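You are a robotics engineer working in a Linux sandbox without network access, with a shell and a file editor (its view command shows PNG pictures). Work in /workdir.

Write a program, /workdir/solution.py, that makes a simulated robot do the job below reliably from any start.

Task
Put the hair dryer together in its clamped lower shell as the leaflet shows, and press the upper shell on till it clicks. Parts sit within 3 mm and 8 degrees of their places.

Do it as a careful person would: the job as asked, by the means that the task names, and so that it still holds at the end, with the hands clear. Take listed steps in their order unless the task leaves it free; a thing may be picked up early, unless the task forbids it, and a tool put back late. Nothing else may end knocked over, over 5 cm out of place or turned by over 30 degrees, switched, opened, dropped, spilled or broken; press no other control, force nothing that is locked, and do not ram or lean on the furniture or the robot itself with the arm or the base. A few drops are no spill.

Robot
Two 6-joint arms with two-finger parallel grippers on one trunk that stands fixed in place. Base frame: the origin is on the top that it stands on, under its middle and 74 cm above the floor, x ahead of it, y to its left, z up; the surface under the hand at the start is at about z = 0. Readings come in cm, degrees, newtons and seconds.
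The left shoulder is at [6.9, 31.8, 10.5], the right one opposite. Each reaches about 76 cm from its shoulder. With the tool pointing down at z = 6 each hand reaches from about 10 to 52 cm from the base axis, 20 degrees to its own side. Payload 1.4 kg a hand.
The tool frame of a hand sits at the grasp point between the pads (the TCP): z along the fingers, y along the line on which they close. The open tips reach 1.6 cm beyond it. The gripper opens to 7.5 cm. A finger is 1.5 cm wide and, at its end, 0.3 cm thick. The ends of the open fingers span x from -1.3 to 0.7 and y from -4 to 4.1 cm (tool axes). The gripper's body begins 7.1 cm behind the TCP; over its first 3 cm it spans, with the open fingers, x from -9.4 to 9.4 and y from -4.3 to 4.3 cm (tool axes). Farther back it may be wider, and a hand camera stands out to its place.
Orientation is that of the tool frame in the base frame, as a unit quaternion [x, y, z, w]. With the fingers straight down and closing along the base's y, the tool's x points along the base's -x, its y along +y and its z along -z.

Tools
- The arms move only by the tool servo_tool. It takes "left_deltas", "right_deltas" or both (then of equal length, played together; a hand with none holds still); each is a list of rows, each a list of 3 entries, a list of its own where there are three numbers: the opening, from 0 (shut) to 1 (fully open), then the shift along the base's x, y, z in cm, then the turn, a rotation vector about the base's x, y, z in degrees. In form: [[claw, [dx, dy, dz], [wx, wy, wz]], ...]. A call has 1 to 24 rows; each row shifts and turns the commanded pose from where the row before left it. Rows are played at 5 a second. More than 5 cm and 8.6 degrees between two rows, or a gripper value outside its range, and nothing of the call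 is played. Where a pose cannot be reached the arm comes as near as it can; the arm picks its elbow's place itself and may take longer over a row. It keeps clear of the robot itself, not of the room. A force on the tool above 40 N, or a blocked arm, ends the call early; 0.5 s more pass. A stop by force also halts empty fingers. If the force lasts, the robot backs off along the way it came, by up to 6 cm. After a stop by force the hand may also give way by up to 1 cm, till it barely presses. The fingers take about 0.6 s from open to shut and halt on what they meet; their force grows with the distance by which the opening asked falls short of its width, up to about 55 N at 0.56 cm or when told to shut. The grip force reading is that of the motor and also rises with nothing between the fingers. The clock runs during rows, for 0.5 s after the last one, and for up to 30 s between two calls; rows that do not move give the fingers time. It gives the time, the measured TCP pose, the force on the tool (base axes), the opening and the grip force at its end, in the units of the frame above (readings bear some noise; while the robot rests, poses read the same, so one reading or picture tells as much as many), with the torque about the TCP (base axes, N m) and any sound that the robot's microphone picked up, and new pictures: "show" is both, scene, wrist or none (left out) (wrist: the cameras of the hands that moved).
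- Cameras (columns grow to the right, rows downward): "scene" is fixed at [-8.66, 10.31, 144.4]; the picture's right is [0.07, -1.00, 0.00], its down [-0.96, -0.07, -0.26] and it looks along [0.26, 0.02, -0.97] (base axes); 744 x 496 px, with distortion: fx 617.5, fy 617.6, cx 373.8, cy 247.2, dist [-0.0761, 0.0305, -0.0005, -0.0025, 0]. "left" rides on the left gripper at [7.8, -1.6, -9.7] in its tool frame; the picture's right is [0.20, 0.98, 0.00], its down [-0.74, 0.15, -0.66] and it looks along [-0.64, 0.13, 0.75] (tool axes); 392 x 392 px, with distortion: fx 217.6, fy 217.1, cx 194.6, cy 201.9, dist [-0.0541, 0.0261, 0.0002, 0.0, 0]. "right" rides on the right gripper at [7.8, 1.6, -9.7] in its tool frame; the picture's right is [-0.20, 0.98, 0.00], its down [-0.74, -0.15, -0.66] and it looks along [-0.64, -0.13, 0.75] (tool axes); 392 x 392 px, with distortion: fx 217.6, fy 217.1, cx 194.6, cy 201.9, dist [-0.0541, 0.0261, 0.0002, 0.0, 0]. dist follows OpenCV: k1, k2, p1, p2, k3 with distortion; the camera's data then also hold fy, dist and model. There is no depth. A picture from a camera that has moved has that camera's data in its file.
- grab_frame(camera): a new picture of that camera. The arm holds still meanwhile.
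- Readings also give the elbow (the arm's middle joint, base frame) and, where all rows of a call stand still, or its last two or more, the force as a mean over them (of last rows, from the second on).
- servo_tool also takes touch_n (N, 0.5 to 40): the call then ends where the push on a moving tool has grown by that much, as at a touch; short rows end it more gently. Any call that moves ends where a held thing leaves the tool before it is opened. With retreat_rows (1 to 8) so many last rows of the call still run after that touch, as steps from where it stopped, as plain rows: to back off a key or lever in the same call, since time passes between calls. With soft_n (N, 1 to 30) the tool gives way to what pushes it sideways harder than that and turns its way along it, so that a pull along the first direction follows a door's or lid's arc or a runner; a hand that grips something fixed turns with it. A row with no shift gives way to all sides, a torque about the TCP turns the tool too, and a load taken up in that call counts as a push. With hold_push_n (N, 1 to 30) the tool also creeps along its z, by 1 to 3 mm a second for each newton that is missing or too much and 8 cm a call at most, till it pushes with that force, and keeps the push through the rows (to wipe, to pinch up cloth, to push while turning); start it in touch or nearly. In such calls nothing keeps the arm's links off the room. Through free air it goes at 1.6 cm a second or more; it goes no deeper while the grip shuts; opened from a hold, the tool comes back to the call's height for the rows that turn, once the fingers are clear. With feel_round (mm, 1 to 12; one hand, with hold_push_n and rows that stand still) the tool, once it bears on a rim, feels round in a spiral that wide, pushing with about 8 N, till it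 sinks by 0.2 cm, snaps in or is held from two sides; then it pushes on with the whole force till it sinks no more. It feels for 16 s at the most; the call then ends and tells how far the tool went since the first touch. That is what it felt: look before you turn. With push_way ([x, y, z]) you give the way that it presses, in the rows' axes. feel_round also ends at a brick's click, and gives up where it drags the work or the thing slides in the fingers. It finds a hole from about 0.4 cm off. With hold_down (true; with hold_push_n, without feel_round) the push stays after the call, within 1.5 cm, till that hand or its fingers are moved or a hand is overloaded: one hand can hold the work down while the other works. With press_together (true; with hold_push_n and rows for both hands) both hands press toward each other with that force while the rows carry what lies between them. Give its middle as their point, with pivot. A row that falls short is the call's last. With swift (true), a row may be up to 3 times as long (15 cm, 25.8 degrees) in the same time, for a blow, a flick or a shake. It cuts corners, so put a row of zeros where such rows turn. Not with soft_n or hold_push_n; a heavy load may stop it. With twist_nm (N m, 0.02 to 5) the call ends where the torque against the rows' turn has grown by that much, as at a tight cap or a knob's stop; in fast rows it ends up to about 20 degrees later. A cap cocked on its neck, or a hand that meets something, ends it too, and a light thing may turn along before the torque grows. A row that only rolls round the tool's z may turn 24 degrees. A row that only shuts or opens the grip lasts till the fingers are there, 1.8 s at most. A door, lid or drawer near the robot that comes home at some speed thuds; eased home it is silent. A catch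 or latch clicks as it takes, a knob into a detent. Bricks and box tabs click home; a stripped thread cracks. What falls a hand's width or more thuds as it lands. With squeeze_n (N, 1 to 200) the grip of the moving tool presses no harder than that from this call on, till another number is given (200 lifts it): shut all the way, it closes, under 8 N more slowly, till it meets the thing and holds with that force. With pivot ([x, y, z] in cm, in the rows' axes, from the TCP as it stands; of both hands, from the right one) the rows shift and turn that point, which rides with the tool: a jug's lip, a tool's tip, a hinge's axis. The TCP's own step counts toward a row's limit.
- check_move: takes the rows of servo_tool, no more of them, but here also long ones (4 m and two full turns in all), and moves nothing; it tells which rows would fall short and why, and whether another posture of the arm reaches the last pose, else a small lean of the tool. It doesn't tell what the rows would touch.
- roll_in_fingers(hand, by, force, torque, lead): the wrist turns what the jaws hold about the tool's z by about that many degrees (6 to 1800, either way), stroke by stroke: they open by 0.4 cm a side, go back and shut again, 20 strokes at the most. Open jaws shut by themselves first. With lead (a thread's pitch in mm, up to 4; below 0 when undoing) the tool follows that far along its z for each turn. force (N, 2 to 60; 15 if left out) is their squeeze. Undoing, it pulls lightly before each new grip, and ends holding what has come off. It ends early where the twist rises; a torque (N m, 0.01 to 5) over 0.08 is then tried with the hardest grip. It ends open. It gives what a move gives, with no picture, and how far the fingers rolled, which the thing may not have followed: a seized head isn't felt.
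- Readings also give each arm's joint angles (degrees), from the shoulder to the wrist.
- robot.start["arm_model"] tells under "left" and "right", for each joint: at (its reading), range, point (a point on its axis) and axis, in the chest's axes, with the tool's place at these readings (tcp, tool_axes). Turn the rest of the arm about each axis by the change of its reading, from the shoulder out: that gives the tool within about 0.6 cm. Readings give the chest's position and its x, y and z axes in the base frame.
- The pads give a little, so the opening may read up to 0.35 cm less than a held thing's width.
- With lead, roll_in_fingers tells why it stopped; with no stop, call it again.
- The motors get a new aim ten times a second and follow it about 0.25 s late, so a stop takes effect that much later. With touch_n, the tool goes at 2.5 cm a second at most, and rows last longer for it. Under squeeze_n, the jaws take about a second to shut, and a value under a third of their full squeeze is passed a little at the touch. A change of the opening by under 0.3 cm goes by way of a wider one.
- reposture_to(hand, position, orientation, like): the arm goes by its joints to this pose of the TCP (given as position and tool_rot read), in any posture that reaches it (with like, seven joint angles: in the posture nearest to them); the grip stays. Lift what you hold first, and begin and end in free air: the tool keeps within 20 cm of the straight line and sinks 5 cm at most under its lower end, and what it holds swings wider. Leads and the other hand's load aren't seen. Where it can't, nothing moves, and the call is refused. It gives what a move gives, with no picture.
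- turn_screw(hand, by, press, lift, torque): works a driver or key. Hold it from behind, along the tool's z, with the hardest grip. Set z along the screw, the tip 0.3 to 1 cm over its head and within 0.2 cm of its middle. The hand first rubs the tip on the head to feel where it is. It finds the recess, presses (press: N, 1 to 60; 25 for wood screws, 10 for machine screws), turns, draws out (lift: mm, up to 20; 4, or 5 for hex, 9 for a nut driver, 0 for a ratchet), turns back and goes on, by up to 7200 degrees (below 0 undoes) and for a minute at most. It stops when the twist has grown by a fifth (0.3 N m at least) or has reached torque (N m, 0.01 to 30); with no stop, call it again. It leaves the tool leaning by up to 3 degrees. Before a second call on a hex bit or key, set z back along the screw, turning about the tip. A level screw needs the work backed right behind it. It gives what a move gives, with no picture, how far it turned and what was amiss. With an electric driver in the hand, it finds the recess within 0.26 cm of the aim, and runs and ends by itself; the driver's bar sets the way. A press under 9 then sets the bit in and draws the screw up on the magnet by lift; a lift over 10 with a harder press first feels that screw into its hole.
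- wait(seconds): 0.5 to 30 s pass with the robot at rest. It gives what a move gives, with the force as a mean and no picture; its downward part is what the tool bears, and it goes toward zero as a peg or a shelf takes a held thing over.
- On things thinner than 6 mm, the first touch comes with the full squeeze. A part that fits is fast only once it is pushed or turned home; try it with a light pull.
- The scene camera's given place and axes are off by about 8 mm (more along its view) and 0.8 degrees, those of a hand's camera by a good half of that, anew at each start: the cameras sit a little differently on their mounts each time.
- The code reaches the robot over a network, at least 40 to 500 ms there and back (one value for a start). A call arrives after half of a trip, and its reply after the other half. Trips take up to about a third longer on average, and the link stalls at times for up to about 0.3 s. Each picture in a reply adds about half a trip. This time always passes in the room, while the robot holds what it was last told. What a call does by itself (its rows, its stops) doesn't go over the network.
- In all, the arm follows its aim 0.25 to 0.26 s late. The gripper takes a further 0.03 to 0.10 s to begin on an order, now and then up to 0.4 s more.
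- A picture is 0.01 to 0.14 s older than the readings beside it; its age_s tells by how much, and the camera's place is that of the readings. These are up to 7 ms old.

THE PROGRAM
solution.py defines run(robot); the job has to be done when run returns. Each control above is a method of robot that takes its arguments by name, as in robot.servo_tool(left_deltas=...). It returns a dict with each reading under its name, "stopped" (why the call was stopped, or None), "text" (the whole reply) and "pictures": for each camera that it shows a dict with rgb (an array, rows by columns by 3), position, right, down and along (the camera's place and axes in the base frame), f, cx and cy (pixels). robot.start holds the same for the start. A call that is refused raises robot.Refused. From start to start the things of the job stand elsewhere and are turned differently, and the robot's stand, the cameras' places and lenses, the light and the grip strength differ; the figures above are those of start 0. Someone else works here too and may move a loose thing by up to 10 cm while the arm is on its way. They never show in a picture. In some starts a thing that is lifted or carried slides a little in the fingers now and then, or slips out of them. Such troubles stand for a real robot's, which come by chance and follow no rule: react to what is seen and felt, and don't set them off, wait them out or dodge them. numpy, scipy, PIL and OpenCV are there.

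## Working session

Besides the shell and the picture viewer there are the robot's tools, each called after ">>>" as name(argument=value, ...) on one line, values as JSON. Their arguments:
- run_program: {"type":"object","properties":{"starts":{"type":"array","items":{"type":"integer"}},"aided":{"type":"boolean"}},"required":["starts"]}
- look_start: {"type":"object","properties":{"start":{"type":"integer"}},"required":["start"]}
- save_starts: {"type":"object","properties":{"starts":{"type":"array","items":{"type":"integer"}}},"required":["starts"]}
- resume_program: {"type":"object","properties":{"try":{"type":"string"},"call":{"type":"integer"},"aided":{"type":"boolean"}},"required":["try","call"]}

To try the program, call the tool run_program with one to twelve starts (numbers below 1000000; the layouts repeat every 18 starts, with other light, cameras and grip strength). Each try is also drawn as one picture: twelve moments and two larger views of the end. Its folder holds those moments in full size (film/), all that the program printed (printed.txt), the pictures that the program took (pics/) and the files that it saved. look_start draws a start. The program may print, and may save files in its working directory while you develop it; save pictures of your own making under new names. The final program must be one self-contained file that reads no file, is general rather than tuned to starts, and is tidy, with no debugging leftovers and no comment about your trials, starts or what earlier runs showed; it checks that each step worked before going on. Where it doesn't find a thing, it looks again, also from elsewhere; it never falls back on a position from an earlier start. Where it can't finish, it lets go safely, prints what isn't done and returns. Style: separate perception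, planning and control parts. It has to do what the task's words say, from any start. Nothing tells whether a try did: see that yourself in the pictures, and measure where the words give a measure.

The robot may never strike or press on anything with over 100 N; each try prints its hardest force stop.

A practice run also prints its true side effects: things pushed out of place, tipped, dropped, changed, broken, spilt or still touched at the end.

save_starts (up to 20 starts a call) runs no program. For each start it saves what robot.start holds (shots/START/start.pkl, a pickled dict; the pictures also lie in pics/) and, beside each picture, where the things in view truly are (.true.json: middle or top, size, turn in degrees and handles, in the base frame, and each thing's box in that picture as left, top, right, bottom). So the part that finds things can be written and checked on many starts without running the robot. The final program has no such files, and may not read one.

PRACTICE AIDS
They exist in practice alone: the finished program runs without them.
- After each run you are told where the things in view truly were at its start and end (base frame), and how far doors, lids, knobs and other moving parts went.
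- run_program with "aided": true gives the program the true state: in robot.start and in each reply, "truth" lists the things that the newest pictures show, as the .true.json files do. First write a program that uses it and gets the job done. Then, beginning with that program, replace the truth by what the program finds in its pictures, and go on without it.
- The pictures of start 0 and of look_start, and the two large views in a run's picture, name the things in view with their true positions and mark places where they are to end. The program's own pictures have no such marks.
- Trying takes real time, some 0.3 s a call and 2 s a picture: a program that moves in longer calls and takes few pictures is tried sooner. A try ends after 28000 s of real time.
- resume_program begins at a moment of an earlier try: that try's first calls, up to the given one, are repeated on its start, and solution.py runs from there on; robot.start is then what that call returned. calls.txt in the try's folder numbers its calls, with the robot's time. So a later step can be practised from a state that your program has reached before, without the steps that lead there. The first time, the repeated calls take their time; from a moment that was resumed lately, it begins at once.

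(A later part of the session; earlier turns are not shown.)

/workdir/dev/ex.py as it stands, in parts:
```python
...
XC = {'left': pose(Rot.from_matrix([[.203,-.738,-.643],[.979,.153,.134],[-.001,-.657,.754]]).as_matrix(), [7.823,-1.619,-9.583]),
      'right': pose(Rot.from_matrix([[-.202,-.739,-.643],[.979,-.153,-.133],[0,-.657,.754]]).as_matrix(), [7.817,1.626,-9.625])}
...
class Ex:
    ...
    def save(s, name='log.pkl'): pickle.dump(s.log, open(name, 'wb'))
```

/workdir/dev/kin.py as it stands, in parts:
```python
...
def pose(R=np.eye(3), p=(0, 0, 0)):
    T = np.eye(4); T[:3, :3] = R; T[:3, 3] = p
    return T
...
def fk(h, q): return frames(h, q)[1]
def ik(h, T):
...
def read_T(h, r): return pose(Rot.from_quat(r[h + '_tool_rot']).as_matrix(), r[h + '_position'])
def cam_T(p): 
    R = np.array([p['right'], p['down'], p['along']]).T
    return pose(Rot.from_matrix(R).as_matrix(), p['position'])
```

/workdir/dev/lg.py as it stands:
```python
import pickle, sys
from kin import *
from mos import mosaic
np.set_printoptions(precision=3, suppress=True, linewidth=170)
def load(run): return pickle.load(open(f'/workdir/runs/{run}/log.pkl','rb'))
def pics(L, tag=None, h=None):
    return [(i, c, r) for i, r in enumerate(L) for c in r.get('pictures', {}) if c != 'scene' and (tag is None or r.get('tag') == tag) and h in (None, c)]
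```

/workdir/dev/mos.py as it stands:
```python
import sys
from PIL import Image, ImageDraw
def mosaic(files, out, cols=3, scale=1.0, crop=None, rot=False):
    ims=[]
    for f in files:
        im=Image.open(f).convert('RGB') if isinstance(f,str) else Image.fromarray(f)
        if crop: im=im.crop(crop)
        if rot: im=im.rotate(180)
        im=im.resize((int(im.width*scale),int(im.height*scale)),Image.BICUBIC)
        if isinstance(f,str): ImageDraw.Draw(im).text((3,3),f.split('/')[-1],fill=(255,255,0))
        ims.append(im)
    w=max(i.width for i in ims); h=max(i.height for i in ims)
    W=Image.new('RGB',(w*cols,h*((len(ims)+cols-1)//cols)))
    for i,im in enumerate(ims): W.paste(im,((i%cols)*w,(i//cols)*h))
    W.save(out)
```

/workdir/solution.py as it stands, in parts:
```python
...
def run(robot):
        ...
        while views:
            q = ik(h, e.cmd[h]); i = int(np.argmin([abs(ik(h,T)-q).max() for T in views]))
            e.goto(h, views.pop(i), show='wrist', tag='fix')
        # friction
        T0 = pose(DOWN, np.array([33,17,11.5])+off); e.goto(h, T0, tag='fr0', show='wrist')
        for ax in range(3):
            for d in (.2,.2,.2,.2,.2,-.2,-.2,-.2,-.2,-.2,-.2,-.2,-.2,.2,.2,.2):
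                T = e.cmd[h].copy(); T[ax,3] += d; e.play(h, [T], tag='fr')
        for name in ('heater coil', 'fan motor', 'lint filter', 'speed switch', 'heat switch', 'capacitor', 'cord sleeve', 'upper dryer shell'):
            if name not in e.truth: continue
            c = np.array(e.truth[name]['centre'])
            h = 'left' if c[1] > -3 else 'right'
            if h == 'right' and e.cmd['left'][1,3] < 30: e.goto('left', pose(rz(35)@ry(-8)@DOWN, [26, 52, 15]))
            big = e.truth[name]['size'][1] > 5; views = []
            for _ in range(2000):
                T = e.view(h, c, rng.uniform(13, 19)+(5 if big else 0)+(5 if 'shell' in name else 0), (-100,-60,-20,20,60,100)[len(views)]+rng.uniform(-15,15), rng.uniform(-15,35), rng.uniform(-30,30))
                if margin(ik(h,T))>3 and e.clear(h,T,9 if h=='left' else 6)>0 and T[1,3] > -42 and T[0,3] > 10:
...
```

View /workdir/tmp/a.png

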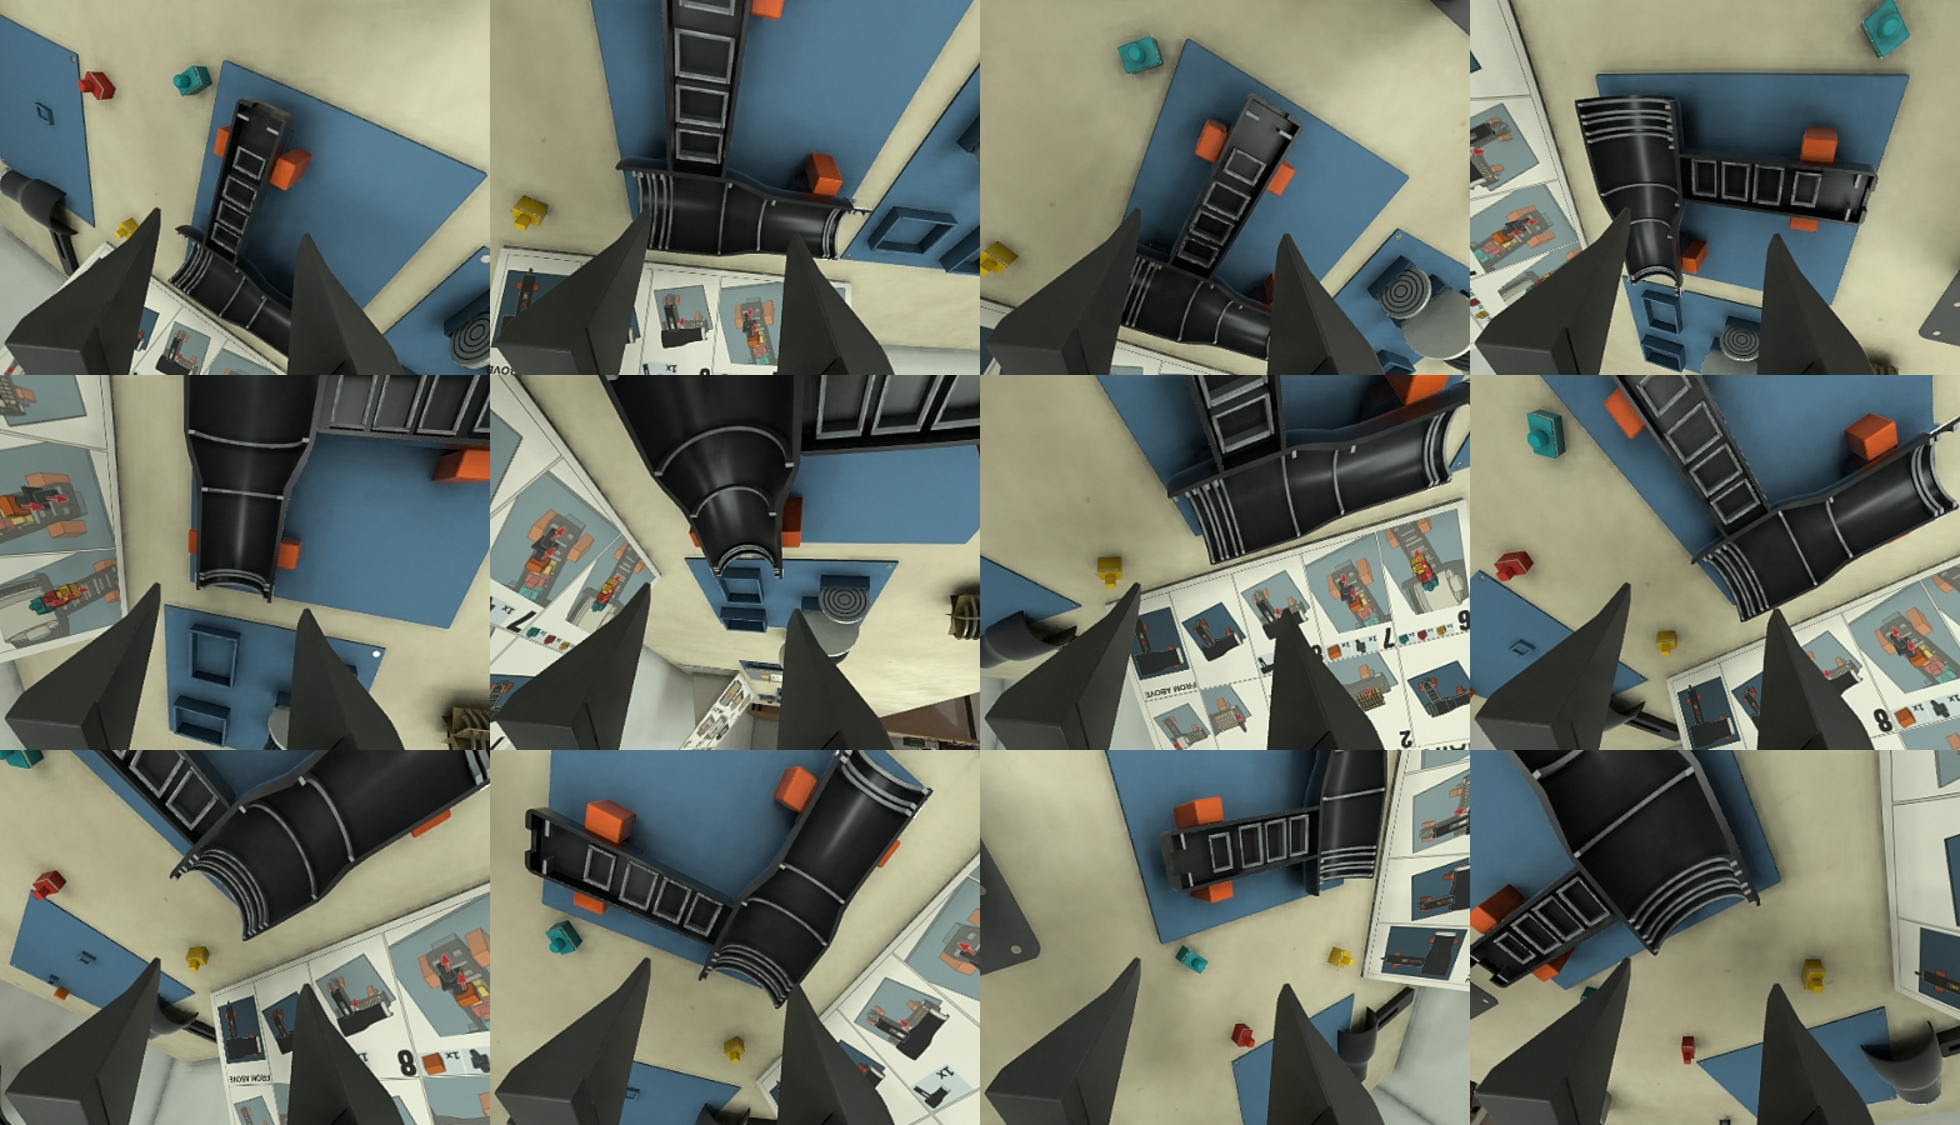

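View /workdir/tmp/b.png

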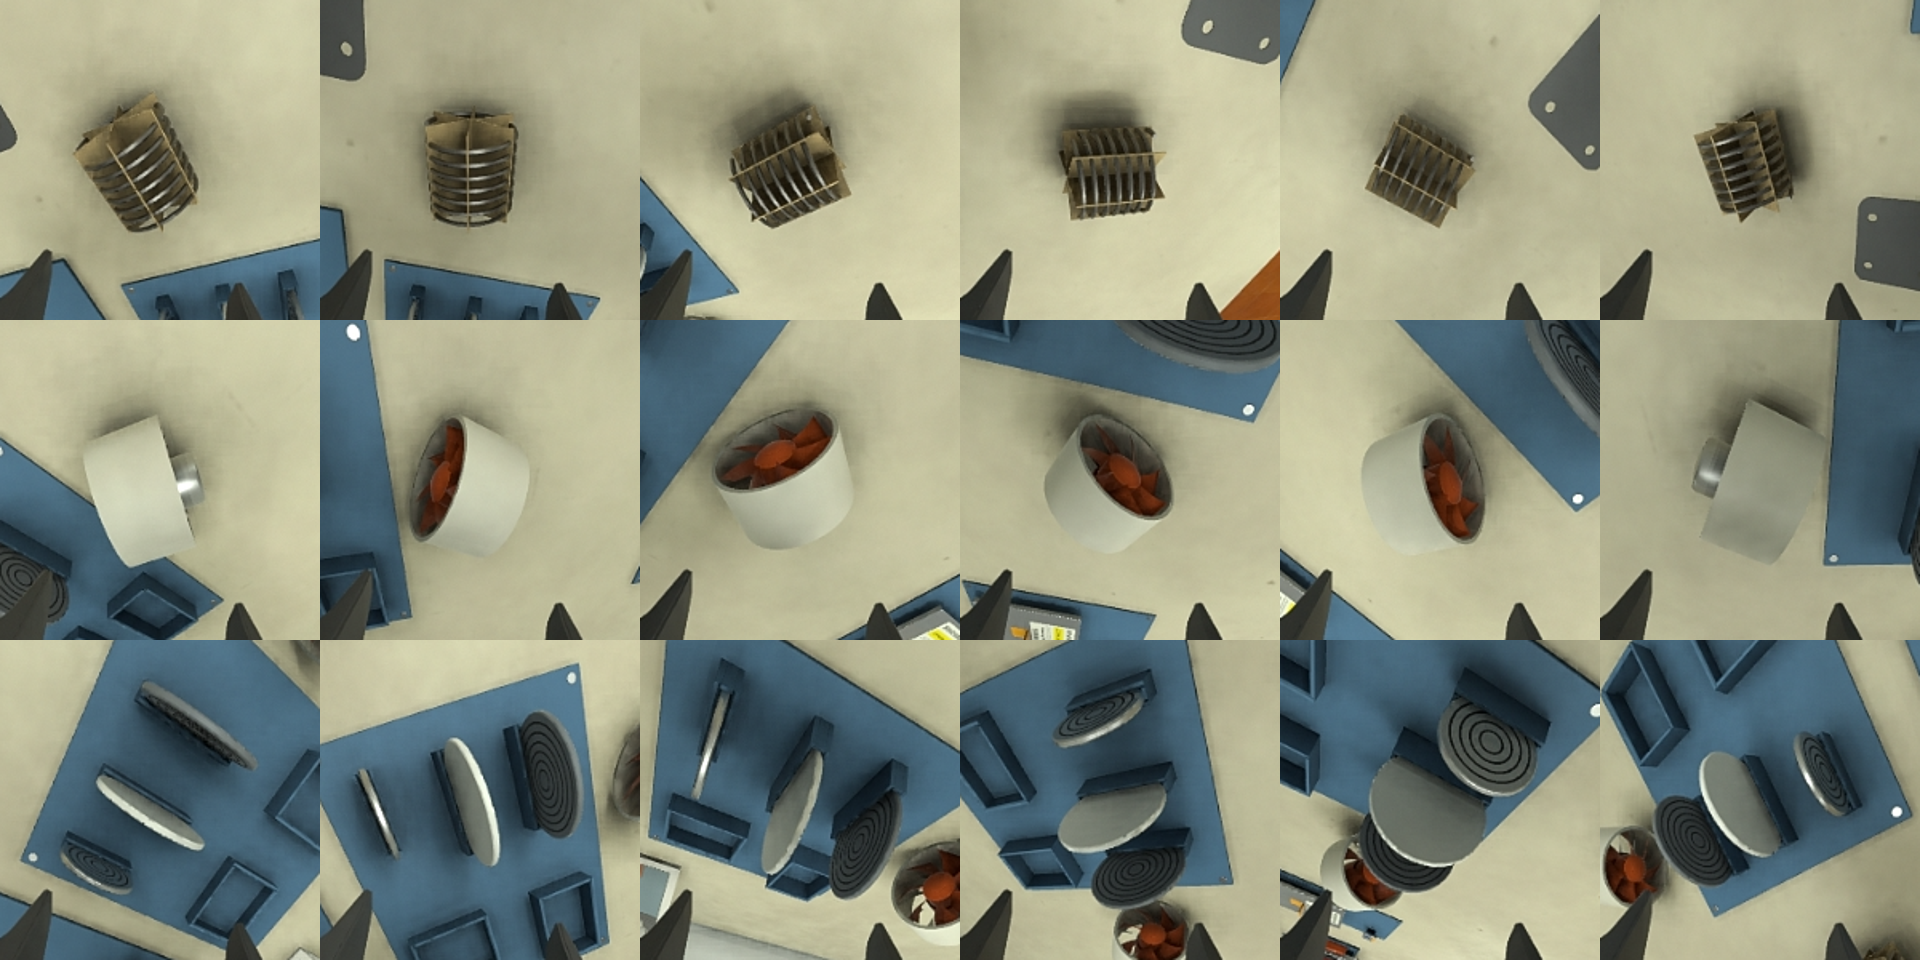

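```bash
cd /workdir; python3 -c "
import sys; sys.path.insert(0,'dev')
from lg import *
import cv2
L=load('004_start10')
ims=[]
for t in ('cord sleeve',):
    ims+=[cv2.resize(r['pictures'][c]['rgb'][50:170,136:256],(300,300),interpolation=cv2.INTER_CUBIC) for i,c,r in pics(L,t)][:6]
for t in ('upper dryer shell',):
    ims+=[cv2.resize(r['pictures'][c]['rgb'][0:300,46:346],(300,300),interpolation=cv2.INTER_CUBIC) for i,c,r in pics(L,t)][:6]
mosaic(ims,'tmp/b.png',6,1.)
P=pics(L,'grip')
mosaic([P[k][2]['pictures'][P[k][1]]['rgb'] for k in (0,2,4,5,7,9)],'tmp/a.png',3,1.6,(0,130,392,392))
print([r[c+'_opening'] for i,c,r in P])
# friction
for i,r in enumerate(L):
    if r.get('tag') in('fr','fr0'):
        T=read_T('left',r); C=r['cmd']['left']
        print(i, C[:3,3], (T[:3,3]-C[:3,3]).round(2), (ik('left',T)-ik('left',C)).round(2), r['left_force'])
"
```

```text
[7.51, 5.01, 2.53, 0.4, 0.01, 7.3, 4.89, 2.41, 0.46, 0.0]
50 [28.  22.  11.5] [-0.03 -0.01 -0.01] [ 0.07 -0.44  0.41 -0.4  -0.23 -0.29] [-2.7, 2.3, -0.6]
51 [28.2 22.  11.5] [-0.09 -0.01  0.02] [ 0.03 -0.56  0.47 -0.33 -0.23 -0.26] [-2.1, 1.2, 0.0]
52 [28.4 22.  11.5] [-0.23 -0.06 -0.01] [-0.13 -0.72  0.72 -0.32 -0.26 -0.1 ] [-1.9, 1.7, -1.0]
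53 [28.6 22.  11.5] [-0.16 -0.05 -0.02] [-0.05 -0.58  0.61 -0.34 -0.26 -0.06] [-1.7, 0.3, -0.4]
54 [28.8 22.  11.5] [-0.29 -0.1  -0.05] [-0.22 -0.82  0.93 -0.42 -0.26  0.11] [-1.6, 0.2, -1.9]
55 [29.  22.  11.5] [-0.19 -0.13  0.05] [-0.22 -0.61  0.48 -0.19 -0.26  0.11] [-1.7, 0.0, -1.3]
56 [28.8 22.  11.5] [ 0.   -0.16  0.06] [-0.23 -0.39  0.19 -0.34 -0.2  -0.  ] [-1.1, 0.6, -0.4]
57 [28.6 22.  11.5] [ 0.19 -0.17  0.06] [-0.14  0.01 -0.23 -0.32 -0.2  -0.09] [0.7, 0.5, 1.0]
58 [28.4 22.  11.5] [ 0.25 -0.18 -0.01] [-0.1   0.36 -0.39 -0.29 -0.26 -0.24] [3.2, -0.6, 1.4]
59 [28.2 22.  11.5] [ 0.3  -0.15  0.02] [-0.01  0.44 -0.54 -0.22 -0.26 -0.33] [2.3, -0.1, 1.4]
60 [28.  22.  11.5] [ 0.18 -0.14 -0.04] [-0.02  0.39 -0.31 -0.18 -0.33 -0.32] [2.0, -0.5, 1.0]
61 [27.8 22.  11.5] [ 0.21 -0.09 -0.02] [ 0.07  0.32 -0.3  -0.23 -0.3  -0.42] [2.2, -0.2, 0.7]
62 [27.6 22.  11.5] [ 0.2  -0.11  0.  ] [ 0.01  0.21 -0.25 -0.28 -0.26 -0.35] [1.8, 0.3, 1.3]
63 [27.4 22.  11.5] [ 0.27 -0.08  0.02] [ 0.11  0.33 -0.42 -0.24 -0.26 -0.46] [2.5, 0.2, 1.6]
64 [27.6 22.  11.5] [ 0.09 -0.08  0.01] [-0.02 -0.14  0.06 -0.35 -0.23 -0.32] [1.5, 0.1, 1.4]
65 [27.8 22.  11.5] [-0.13 -0.06  0.02] [-0.08 -0.52  0.43 -0.24 -0.26 -0.15] [-1.5, 0.8, -0.8]
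66 [28.  22.  11.5] [-0.28 -0.02  0.05] [-0.07 -0.86  0.72 -0.17 -0.26 -0.05] [-1.7, -0.3, -1.2]
67 [28.  22.2 11.5] [-0.26 -0.14  0.05] [-0.31 -0.74  0.59 -0.17 -0.26  0.08] [-0.9, -0.6, -0.6]
68 [28.  22.4 11.5] [-0.21 -0.17  0.06] [-0.36 -0.61  0.44 -0.14 -0.27  0.01] [-1.3, -0.3, 0.1]
69 [28.  22.6 11.5] [-0.15 -0.18  0.05] [-0.34 -0.48  0.33 -0.16 -0.27 -0.  ] [-0.3, -0.4, -0.5]
70 [28.  22.8 11.5] [-0.1  -0.22  0.04] [-0.37 -0.36  0.23 -0.18 -0.27  0.14] [0.2, -1.6, 0.8]
71 [28.  23.  11.5] [-0.06 -0.26  0.04] [-0.43 -0.26  0.13 -0.18 -0.27  0.2 ] [-0.1, -0.1, -0.2]
72 [28.  22.8 11.5] [-0.08 -0.12  0.06] [-0.18 -0.38  0.2  -0.14 -0.27 -0.17] [-0.1, 0.7, 0.7]
73 [28.  22.6 11.5] [-0.09  0.03  0.06] [ 0.12 -0.48  0.31 -0.14 -0.27 -0.46] [-1.0, 0.9, -0.9]
74 [28.  22.4 11.5] [-0.14  0.08  0.06] [ 0.21 -0.62  0.45 -0.14 -0.27 -0.44] [-0.7, 1.5, -0.5]
75 [28.  22.2 11.5] [-0.17  0.14  0.05] [ 0.29 -0.72  0.57 -0.17 -0.27 -0.63] [-1.8, 0.9, -0.5]
76 [28.  22.  11.5] [-0.2   0.13  0.04] [ 0.25 -0.78  0.65 -0.19 -0.26 -0.59] [-2.3, 1.6, -0.7]
77 [28.  21.8 11.5] [-0.2   0.13  0.  ] [ 0.26 -0.67  0.66 -0.2  -0.3  -0.61] [-2.1, 1.6, -1.1]
78 [28.  21.6 11.5] [-0.14  0.06 -0.02] [ 0.17 -0.51  0.54 -0.25 -0.29 -0.4 ] [-2.1, 0.7, -2.0]
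79 [28.  21.4 11.5] [-0.15  0.11 -0.02] [ 0.25 -0.56  0.59 -0.25 -0.29 -0.59] [-0.9, 1.7, -0.7]
80 [28.  21.6 11.5] [-0.13 -0.05 -0.02] [-0.04 -0.42  0.45 -0.25 -0.29 -0.19] [-1.0, 0.3, -1.6]
81 [28.  21.8 11.5] [-0.13 -0.14 -0.02] [-0.22 -0.36  0.39 -0.24 -0.29 -0.01] [-0.6, 0.1, -0.3]
82 [28.  22.  11.5] [-0.07 -0.18  0.01] [-0.26 -0.21  0.17 -0.17 -0.3   0.03] [0.5, -0.8, -0.7]
83 [28.  22.  11.7] [-0.11 -0.18 -0.17] [-0.33 -0.15  0.53 -0.46 -0.22  0.1 ] [-0.4, -0.5, -2.0]
84 [28.  22.  11.9] [-0.13 -0.14 -0.19] [-0.24 -0.11  0.57 -0.41 -0.25  0.01] [-0.9, -0.8, -2.5]
85 [28.  22.  12.1] [-0.09 -0.17 -0.16] [-0.31 -0.11  0.48 -0.43 -0.22 -0.03] [-0.7, -0.1, -1.5]
86 [28.  22.  12.3] [-0.15 -0.15 -0.23] [-0.27 -0.05  0.61 -0.41 -0.29 -0.07] [-1.6, -1.8, -0.9]
87 [28.  22.  12.5] [-0.14 -0.15 -0.23] [-0.26 -0.03  0.59 -0.41 -0.29 -0.08] [-0.2, -0.2, -1.5]
88 [28.  22.  12.3] [-0.1  -0.16 -0.04] [-0.28 -0.05  0.16 -0.07 -0.25 -0.06] [-0.8, -0.5, -1.0]
89 [28.  22.  12.1] [-0.02 -0.18  0.15] [-0.24 -0.11 -0.25  0.15 -0.3  -0.1 ] [0.0, -0.4, 0.5]
90 [28.  22.  11.9] [-0.01 -0.18  0.19] [-0.26 -0.2  -0.27  0.15 -0.26 -0.09] [0.1, -1.2, 1.3]
91 [28.  22.  11.7] [ 0.04 -0.2   0.26] [-0.29 -0.19 -0.46  0.22 -0.23 -0.06] [0.9, -0.3, 0.4]
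92 [28.  22.  11.5] [-0.08 -0.14  0.16] [-0.25 -0.14 -0.22  0.29 -0.22 -0.1 ] [0.6, -0.4, 0.8]
93 [28.  22.  11.3] [-0.05 -0.15  0.17] [-0.27 -0.18 -0.23  0.23 -0.19 -0.07] [0.7, -0.1, 0.7]
94 [28.  22.  11.1] [-0.04 -0.16  0.24] [-0.24 -0.29 -0.29  0.26 -0.26 -0.11] [0.3, -0.9, 0.6]
95 [28.  22.  10.9] [ 0.05 -0.16  0.21] [-0.2  -0.21 -0.33  0.1  -0.23 -0.14] [0.1, -0.6, 0.3]
96 [28.  22.  11.1] [ 0.02 -0.18  0.02] [-0.26 -0.22  0.12 -0.33 -0.23 -0.08] [0.1, -0.3, 0.0]
97 [28.  22.  11.3] [-0.02 -0.17 -0.17] [-0.24 -0.19  0.54 -0.67 -0.26 -0.1 ] [-1.0, -0.4, -0.5]
98 [28.  22.  11.5] [-0.12 -0.11 -0.24] [-0.19 -0.2   0.75 -0.62 -0.22 -0.03] [0.4, -0.1, -1.4]
```

View /workdir/tmp/a.png

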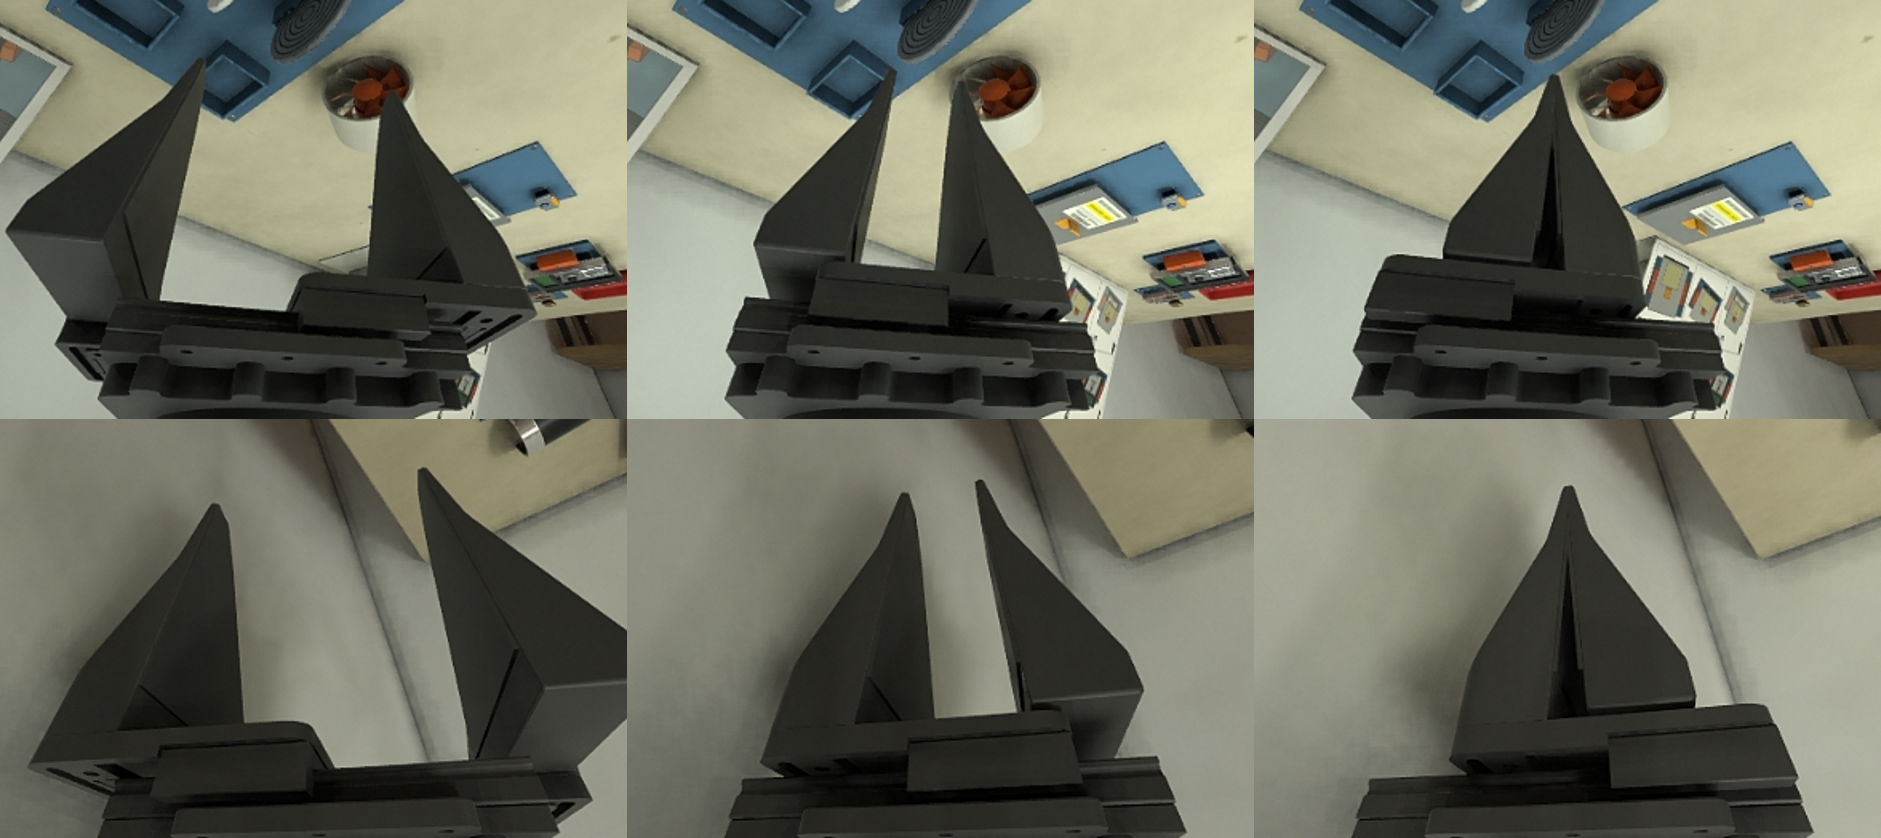

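View /workdir/tmp/b.png

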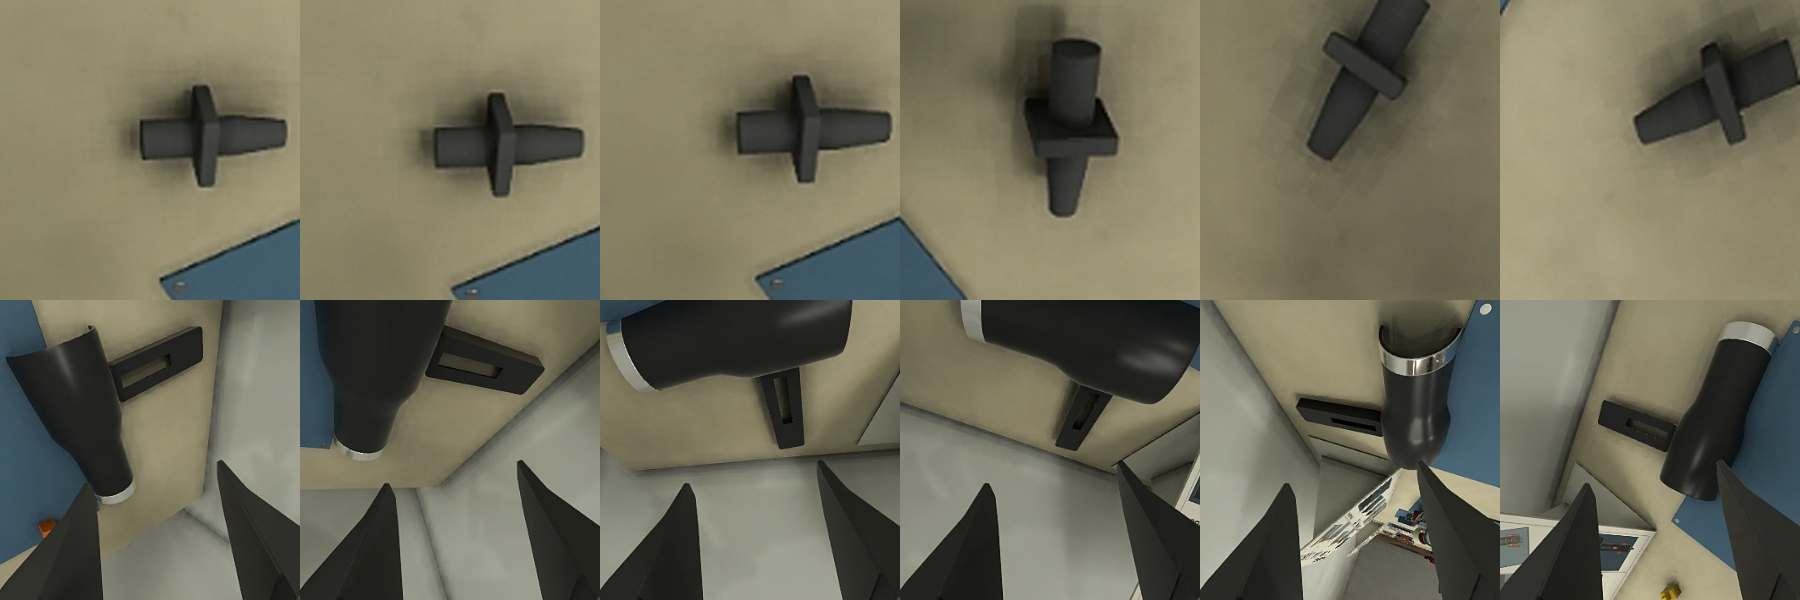

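```bash
cd /workdir
cat > tmp/c1.py <<'EOF'
import sys; sys.path.insert(0,'dev')
from lg import *
from ex import XC
import cv2
from scipy.optimize import least_squares
L=load('004_start10'); tr={t['name']:np.array(t['centre']) for t in L[0]['truth']}
for r in L[:50]:
    for t in r.get('truth',[]): tr[t['name']]=np.array(t['centre'])
def proj(Tc,P,p):
    c=(np.atleast_2d(P)-Tc[:3,3])@Tc[:3,:3]; x=c[:,:2]/c[:,2:]; r2=(x*x).sum(1,keepdims=True); k=p['dist']
    return x*(1+k[0]*r2+k[1]*r2*r2)*[p['f'],p['fy']]+[p['cx'],p['cy']], c[:,2]
obs=[]
for i,c,r in pics(L,'fix'):
    p=r['pictures'][c]; hsv=cv2.cvtColor(p['rgb'],cv2.COLOR_RGB2HSV); H,S,V=[hsv[...,k].astype(int) for k in range(3)]
    for n,m in (('heat switch',((H<5)|(H>170))&(S>130)),('speed switch',(abs(H-26)<6)&(S>170)),('cool-air button',(abs(H-87)<7)&(S>130))):
        u,z=proj(cam_T(p),tr[n]-[0,0,.4],p)
        if z[0]<0: continue
        N,lab,st,ce=cv2.connectedComponentsWithStats((m&(V>30)).astype(np.uint8))
        ex=4.0*(217/z[0])**2
        for k in range(1,N):
            if np.linalg.norm(ce[k]-u[0])<30 and st[k,4]>.6*ex and st[k,0]>0 and st[k,1]>0 and st[k,0]+st[k,2]<392: obs.append((i,n,ce[k],ik(c,read_T(c,r)),p))
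print(len(obs))
def cam(x,q):
    return fk('left',q+x[:6])@XC['left']@pose(Rot.from_rotvec(x[6:9],degrees=True).as_matrix(),x[9:12])
def f(x): return np.concatenate([proj(cam(x,q),tr[n]-[0,0,.4],p)[0][0]-u for i,n,u,q,p in obs]+[x/np.array([3]*6+[.6]*3+[.4]*3)])
print(np.std(f(np.zeros(12))))
s=least_squares(f,np.zeros(12),loss='soft_l1'); print(s.x, np.median(abs(s.fun)), np.std(s.fun))
np.save('tmp/x0.npy',s.x)
# rectified medians
def rect(z,x0,x1,y0,y1,sc,ids):
    X,Y=np.meshgrid(np.arange(x1,x0,-1/sc),np.arange(y1,y0,-1/sc),indexing='ij'); out=[]
    for i,c,r in pics(L,'fix'):
        if i not in ids: continue
        p=r['pictures'][c]; u,d=proj(cam(s.x,ik(c,read_T(c,r))),np.c_[X.ravel(),Y.ravel(),np.full(X.size,z)],p)
        u=u.reshape(*X.shape,2).astype(np.float32); im=cv2.remap(p['rgb'],u[...,0],u[...,1],cv2.INTER_CUBIC).astype(np.float32)
        im[(u[...,0]<0)|(u[...,0]>391)|(u[...,1]<0)|(u[...,1]>190)]=np.nan; out.append(im)
    im=np.nan_to_num(np.nanmedian(out,0)); im=(255*(im/255)**.7).astype(np.uint8)
    for x in range(int(x0)+1,int(x1)+1): cv2.putText(im,str(x),(0,int((x1-x)*sc)+4),0,.35,(255,0,0)); im[int((x1-x)*sc),20::6]=(255,0,0)
    for y in range(int(y0)+1,int(y1)+1): cv2.putText(im,str(y),(int((y1-y)*sc)-8,10),0,.35,(255,0,0)); im[12::6,int((y1-y)*sc)]=(255,0,0)
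    return im
mosaic([rect(z,17,44,15,41,24,range(99)) for z in (.6,3.6,4.8)],'tmp/a.png',3)
EOF
python3 tmp/c1.py 2>&1 | grep -v Warn
```

```text
29
5.110461704937794
[ 0.171 -1.517  2.524 -2.058 -0.204 -0.683 -0.134  0.721  0.309  0.36  -0.009 -0.678] 0.9441864487023999 2.488621336520363
```

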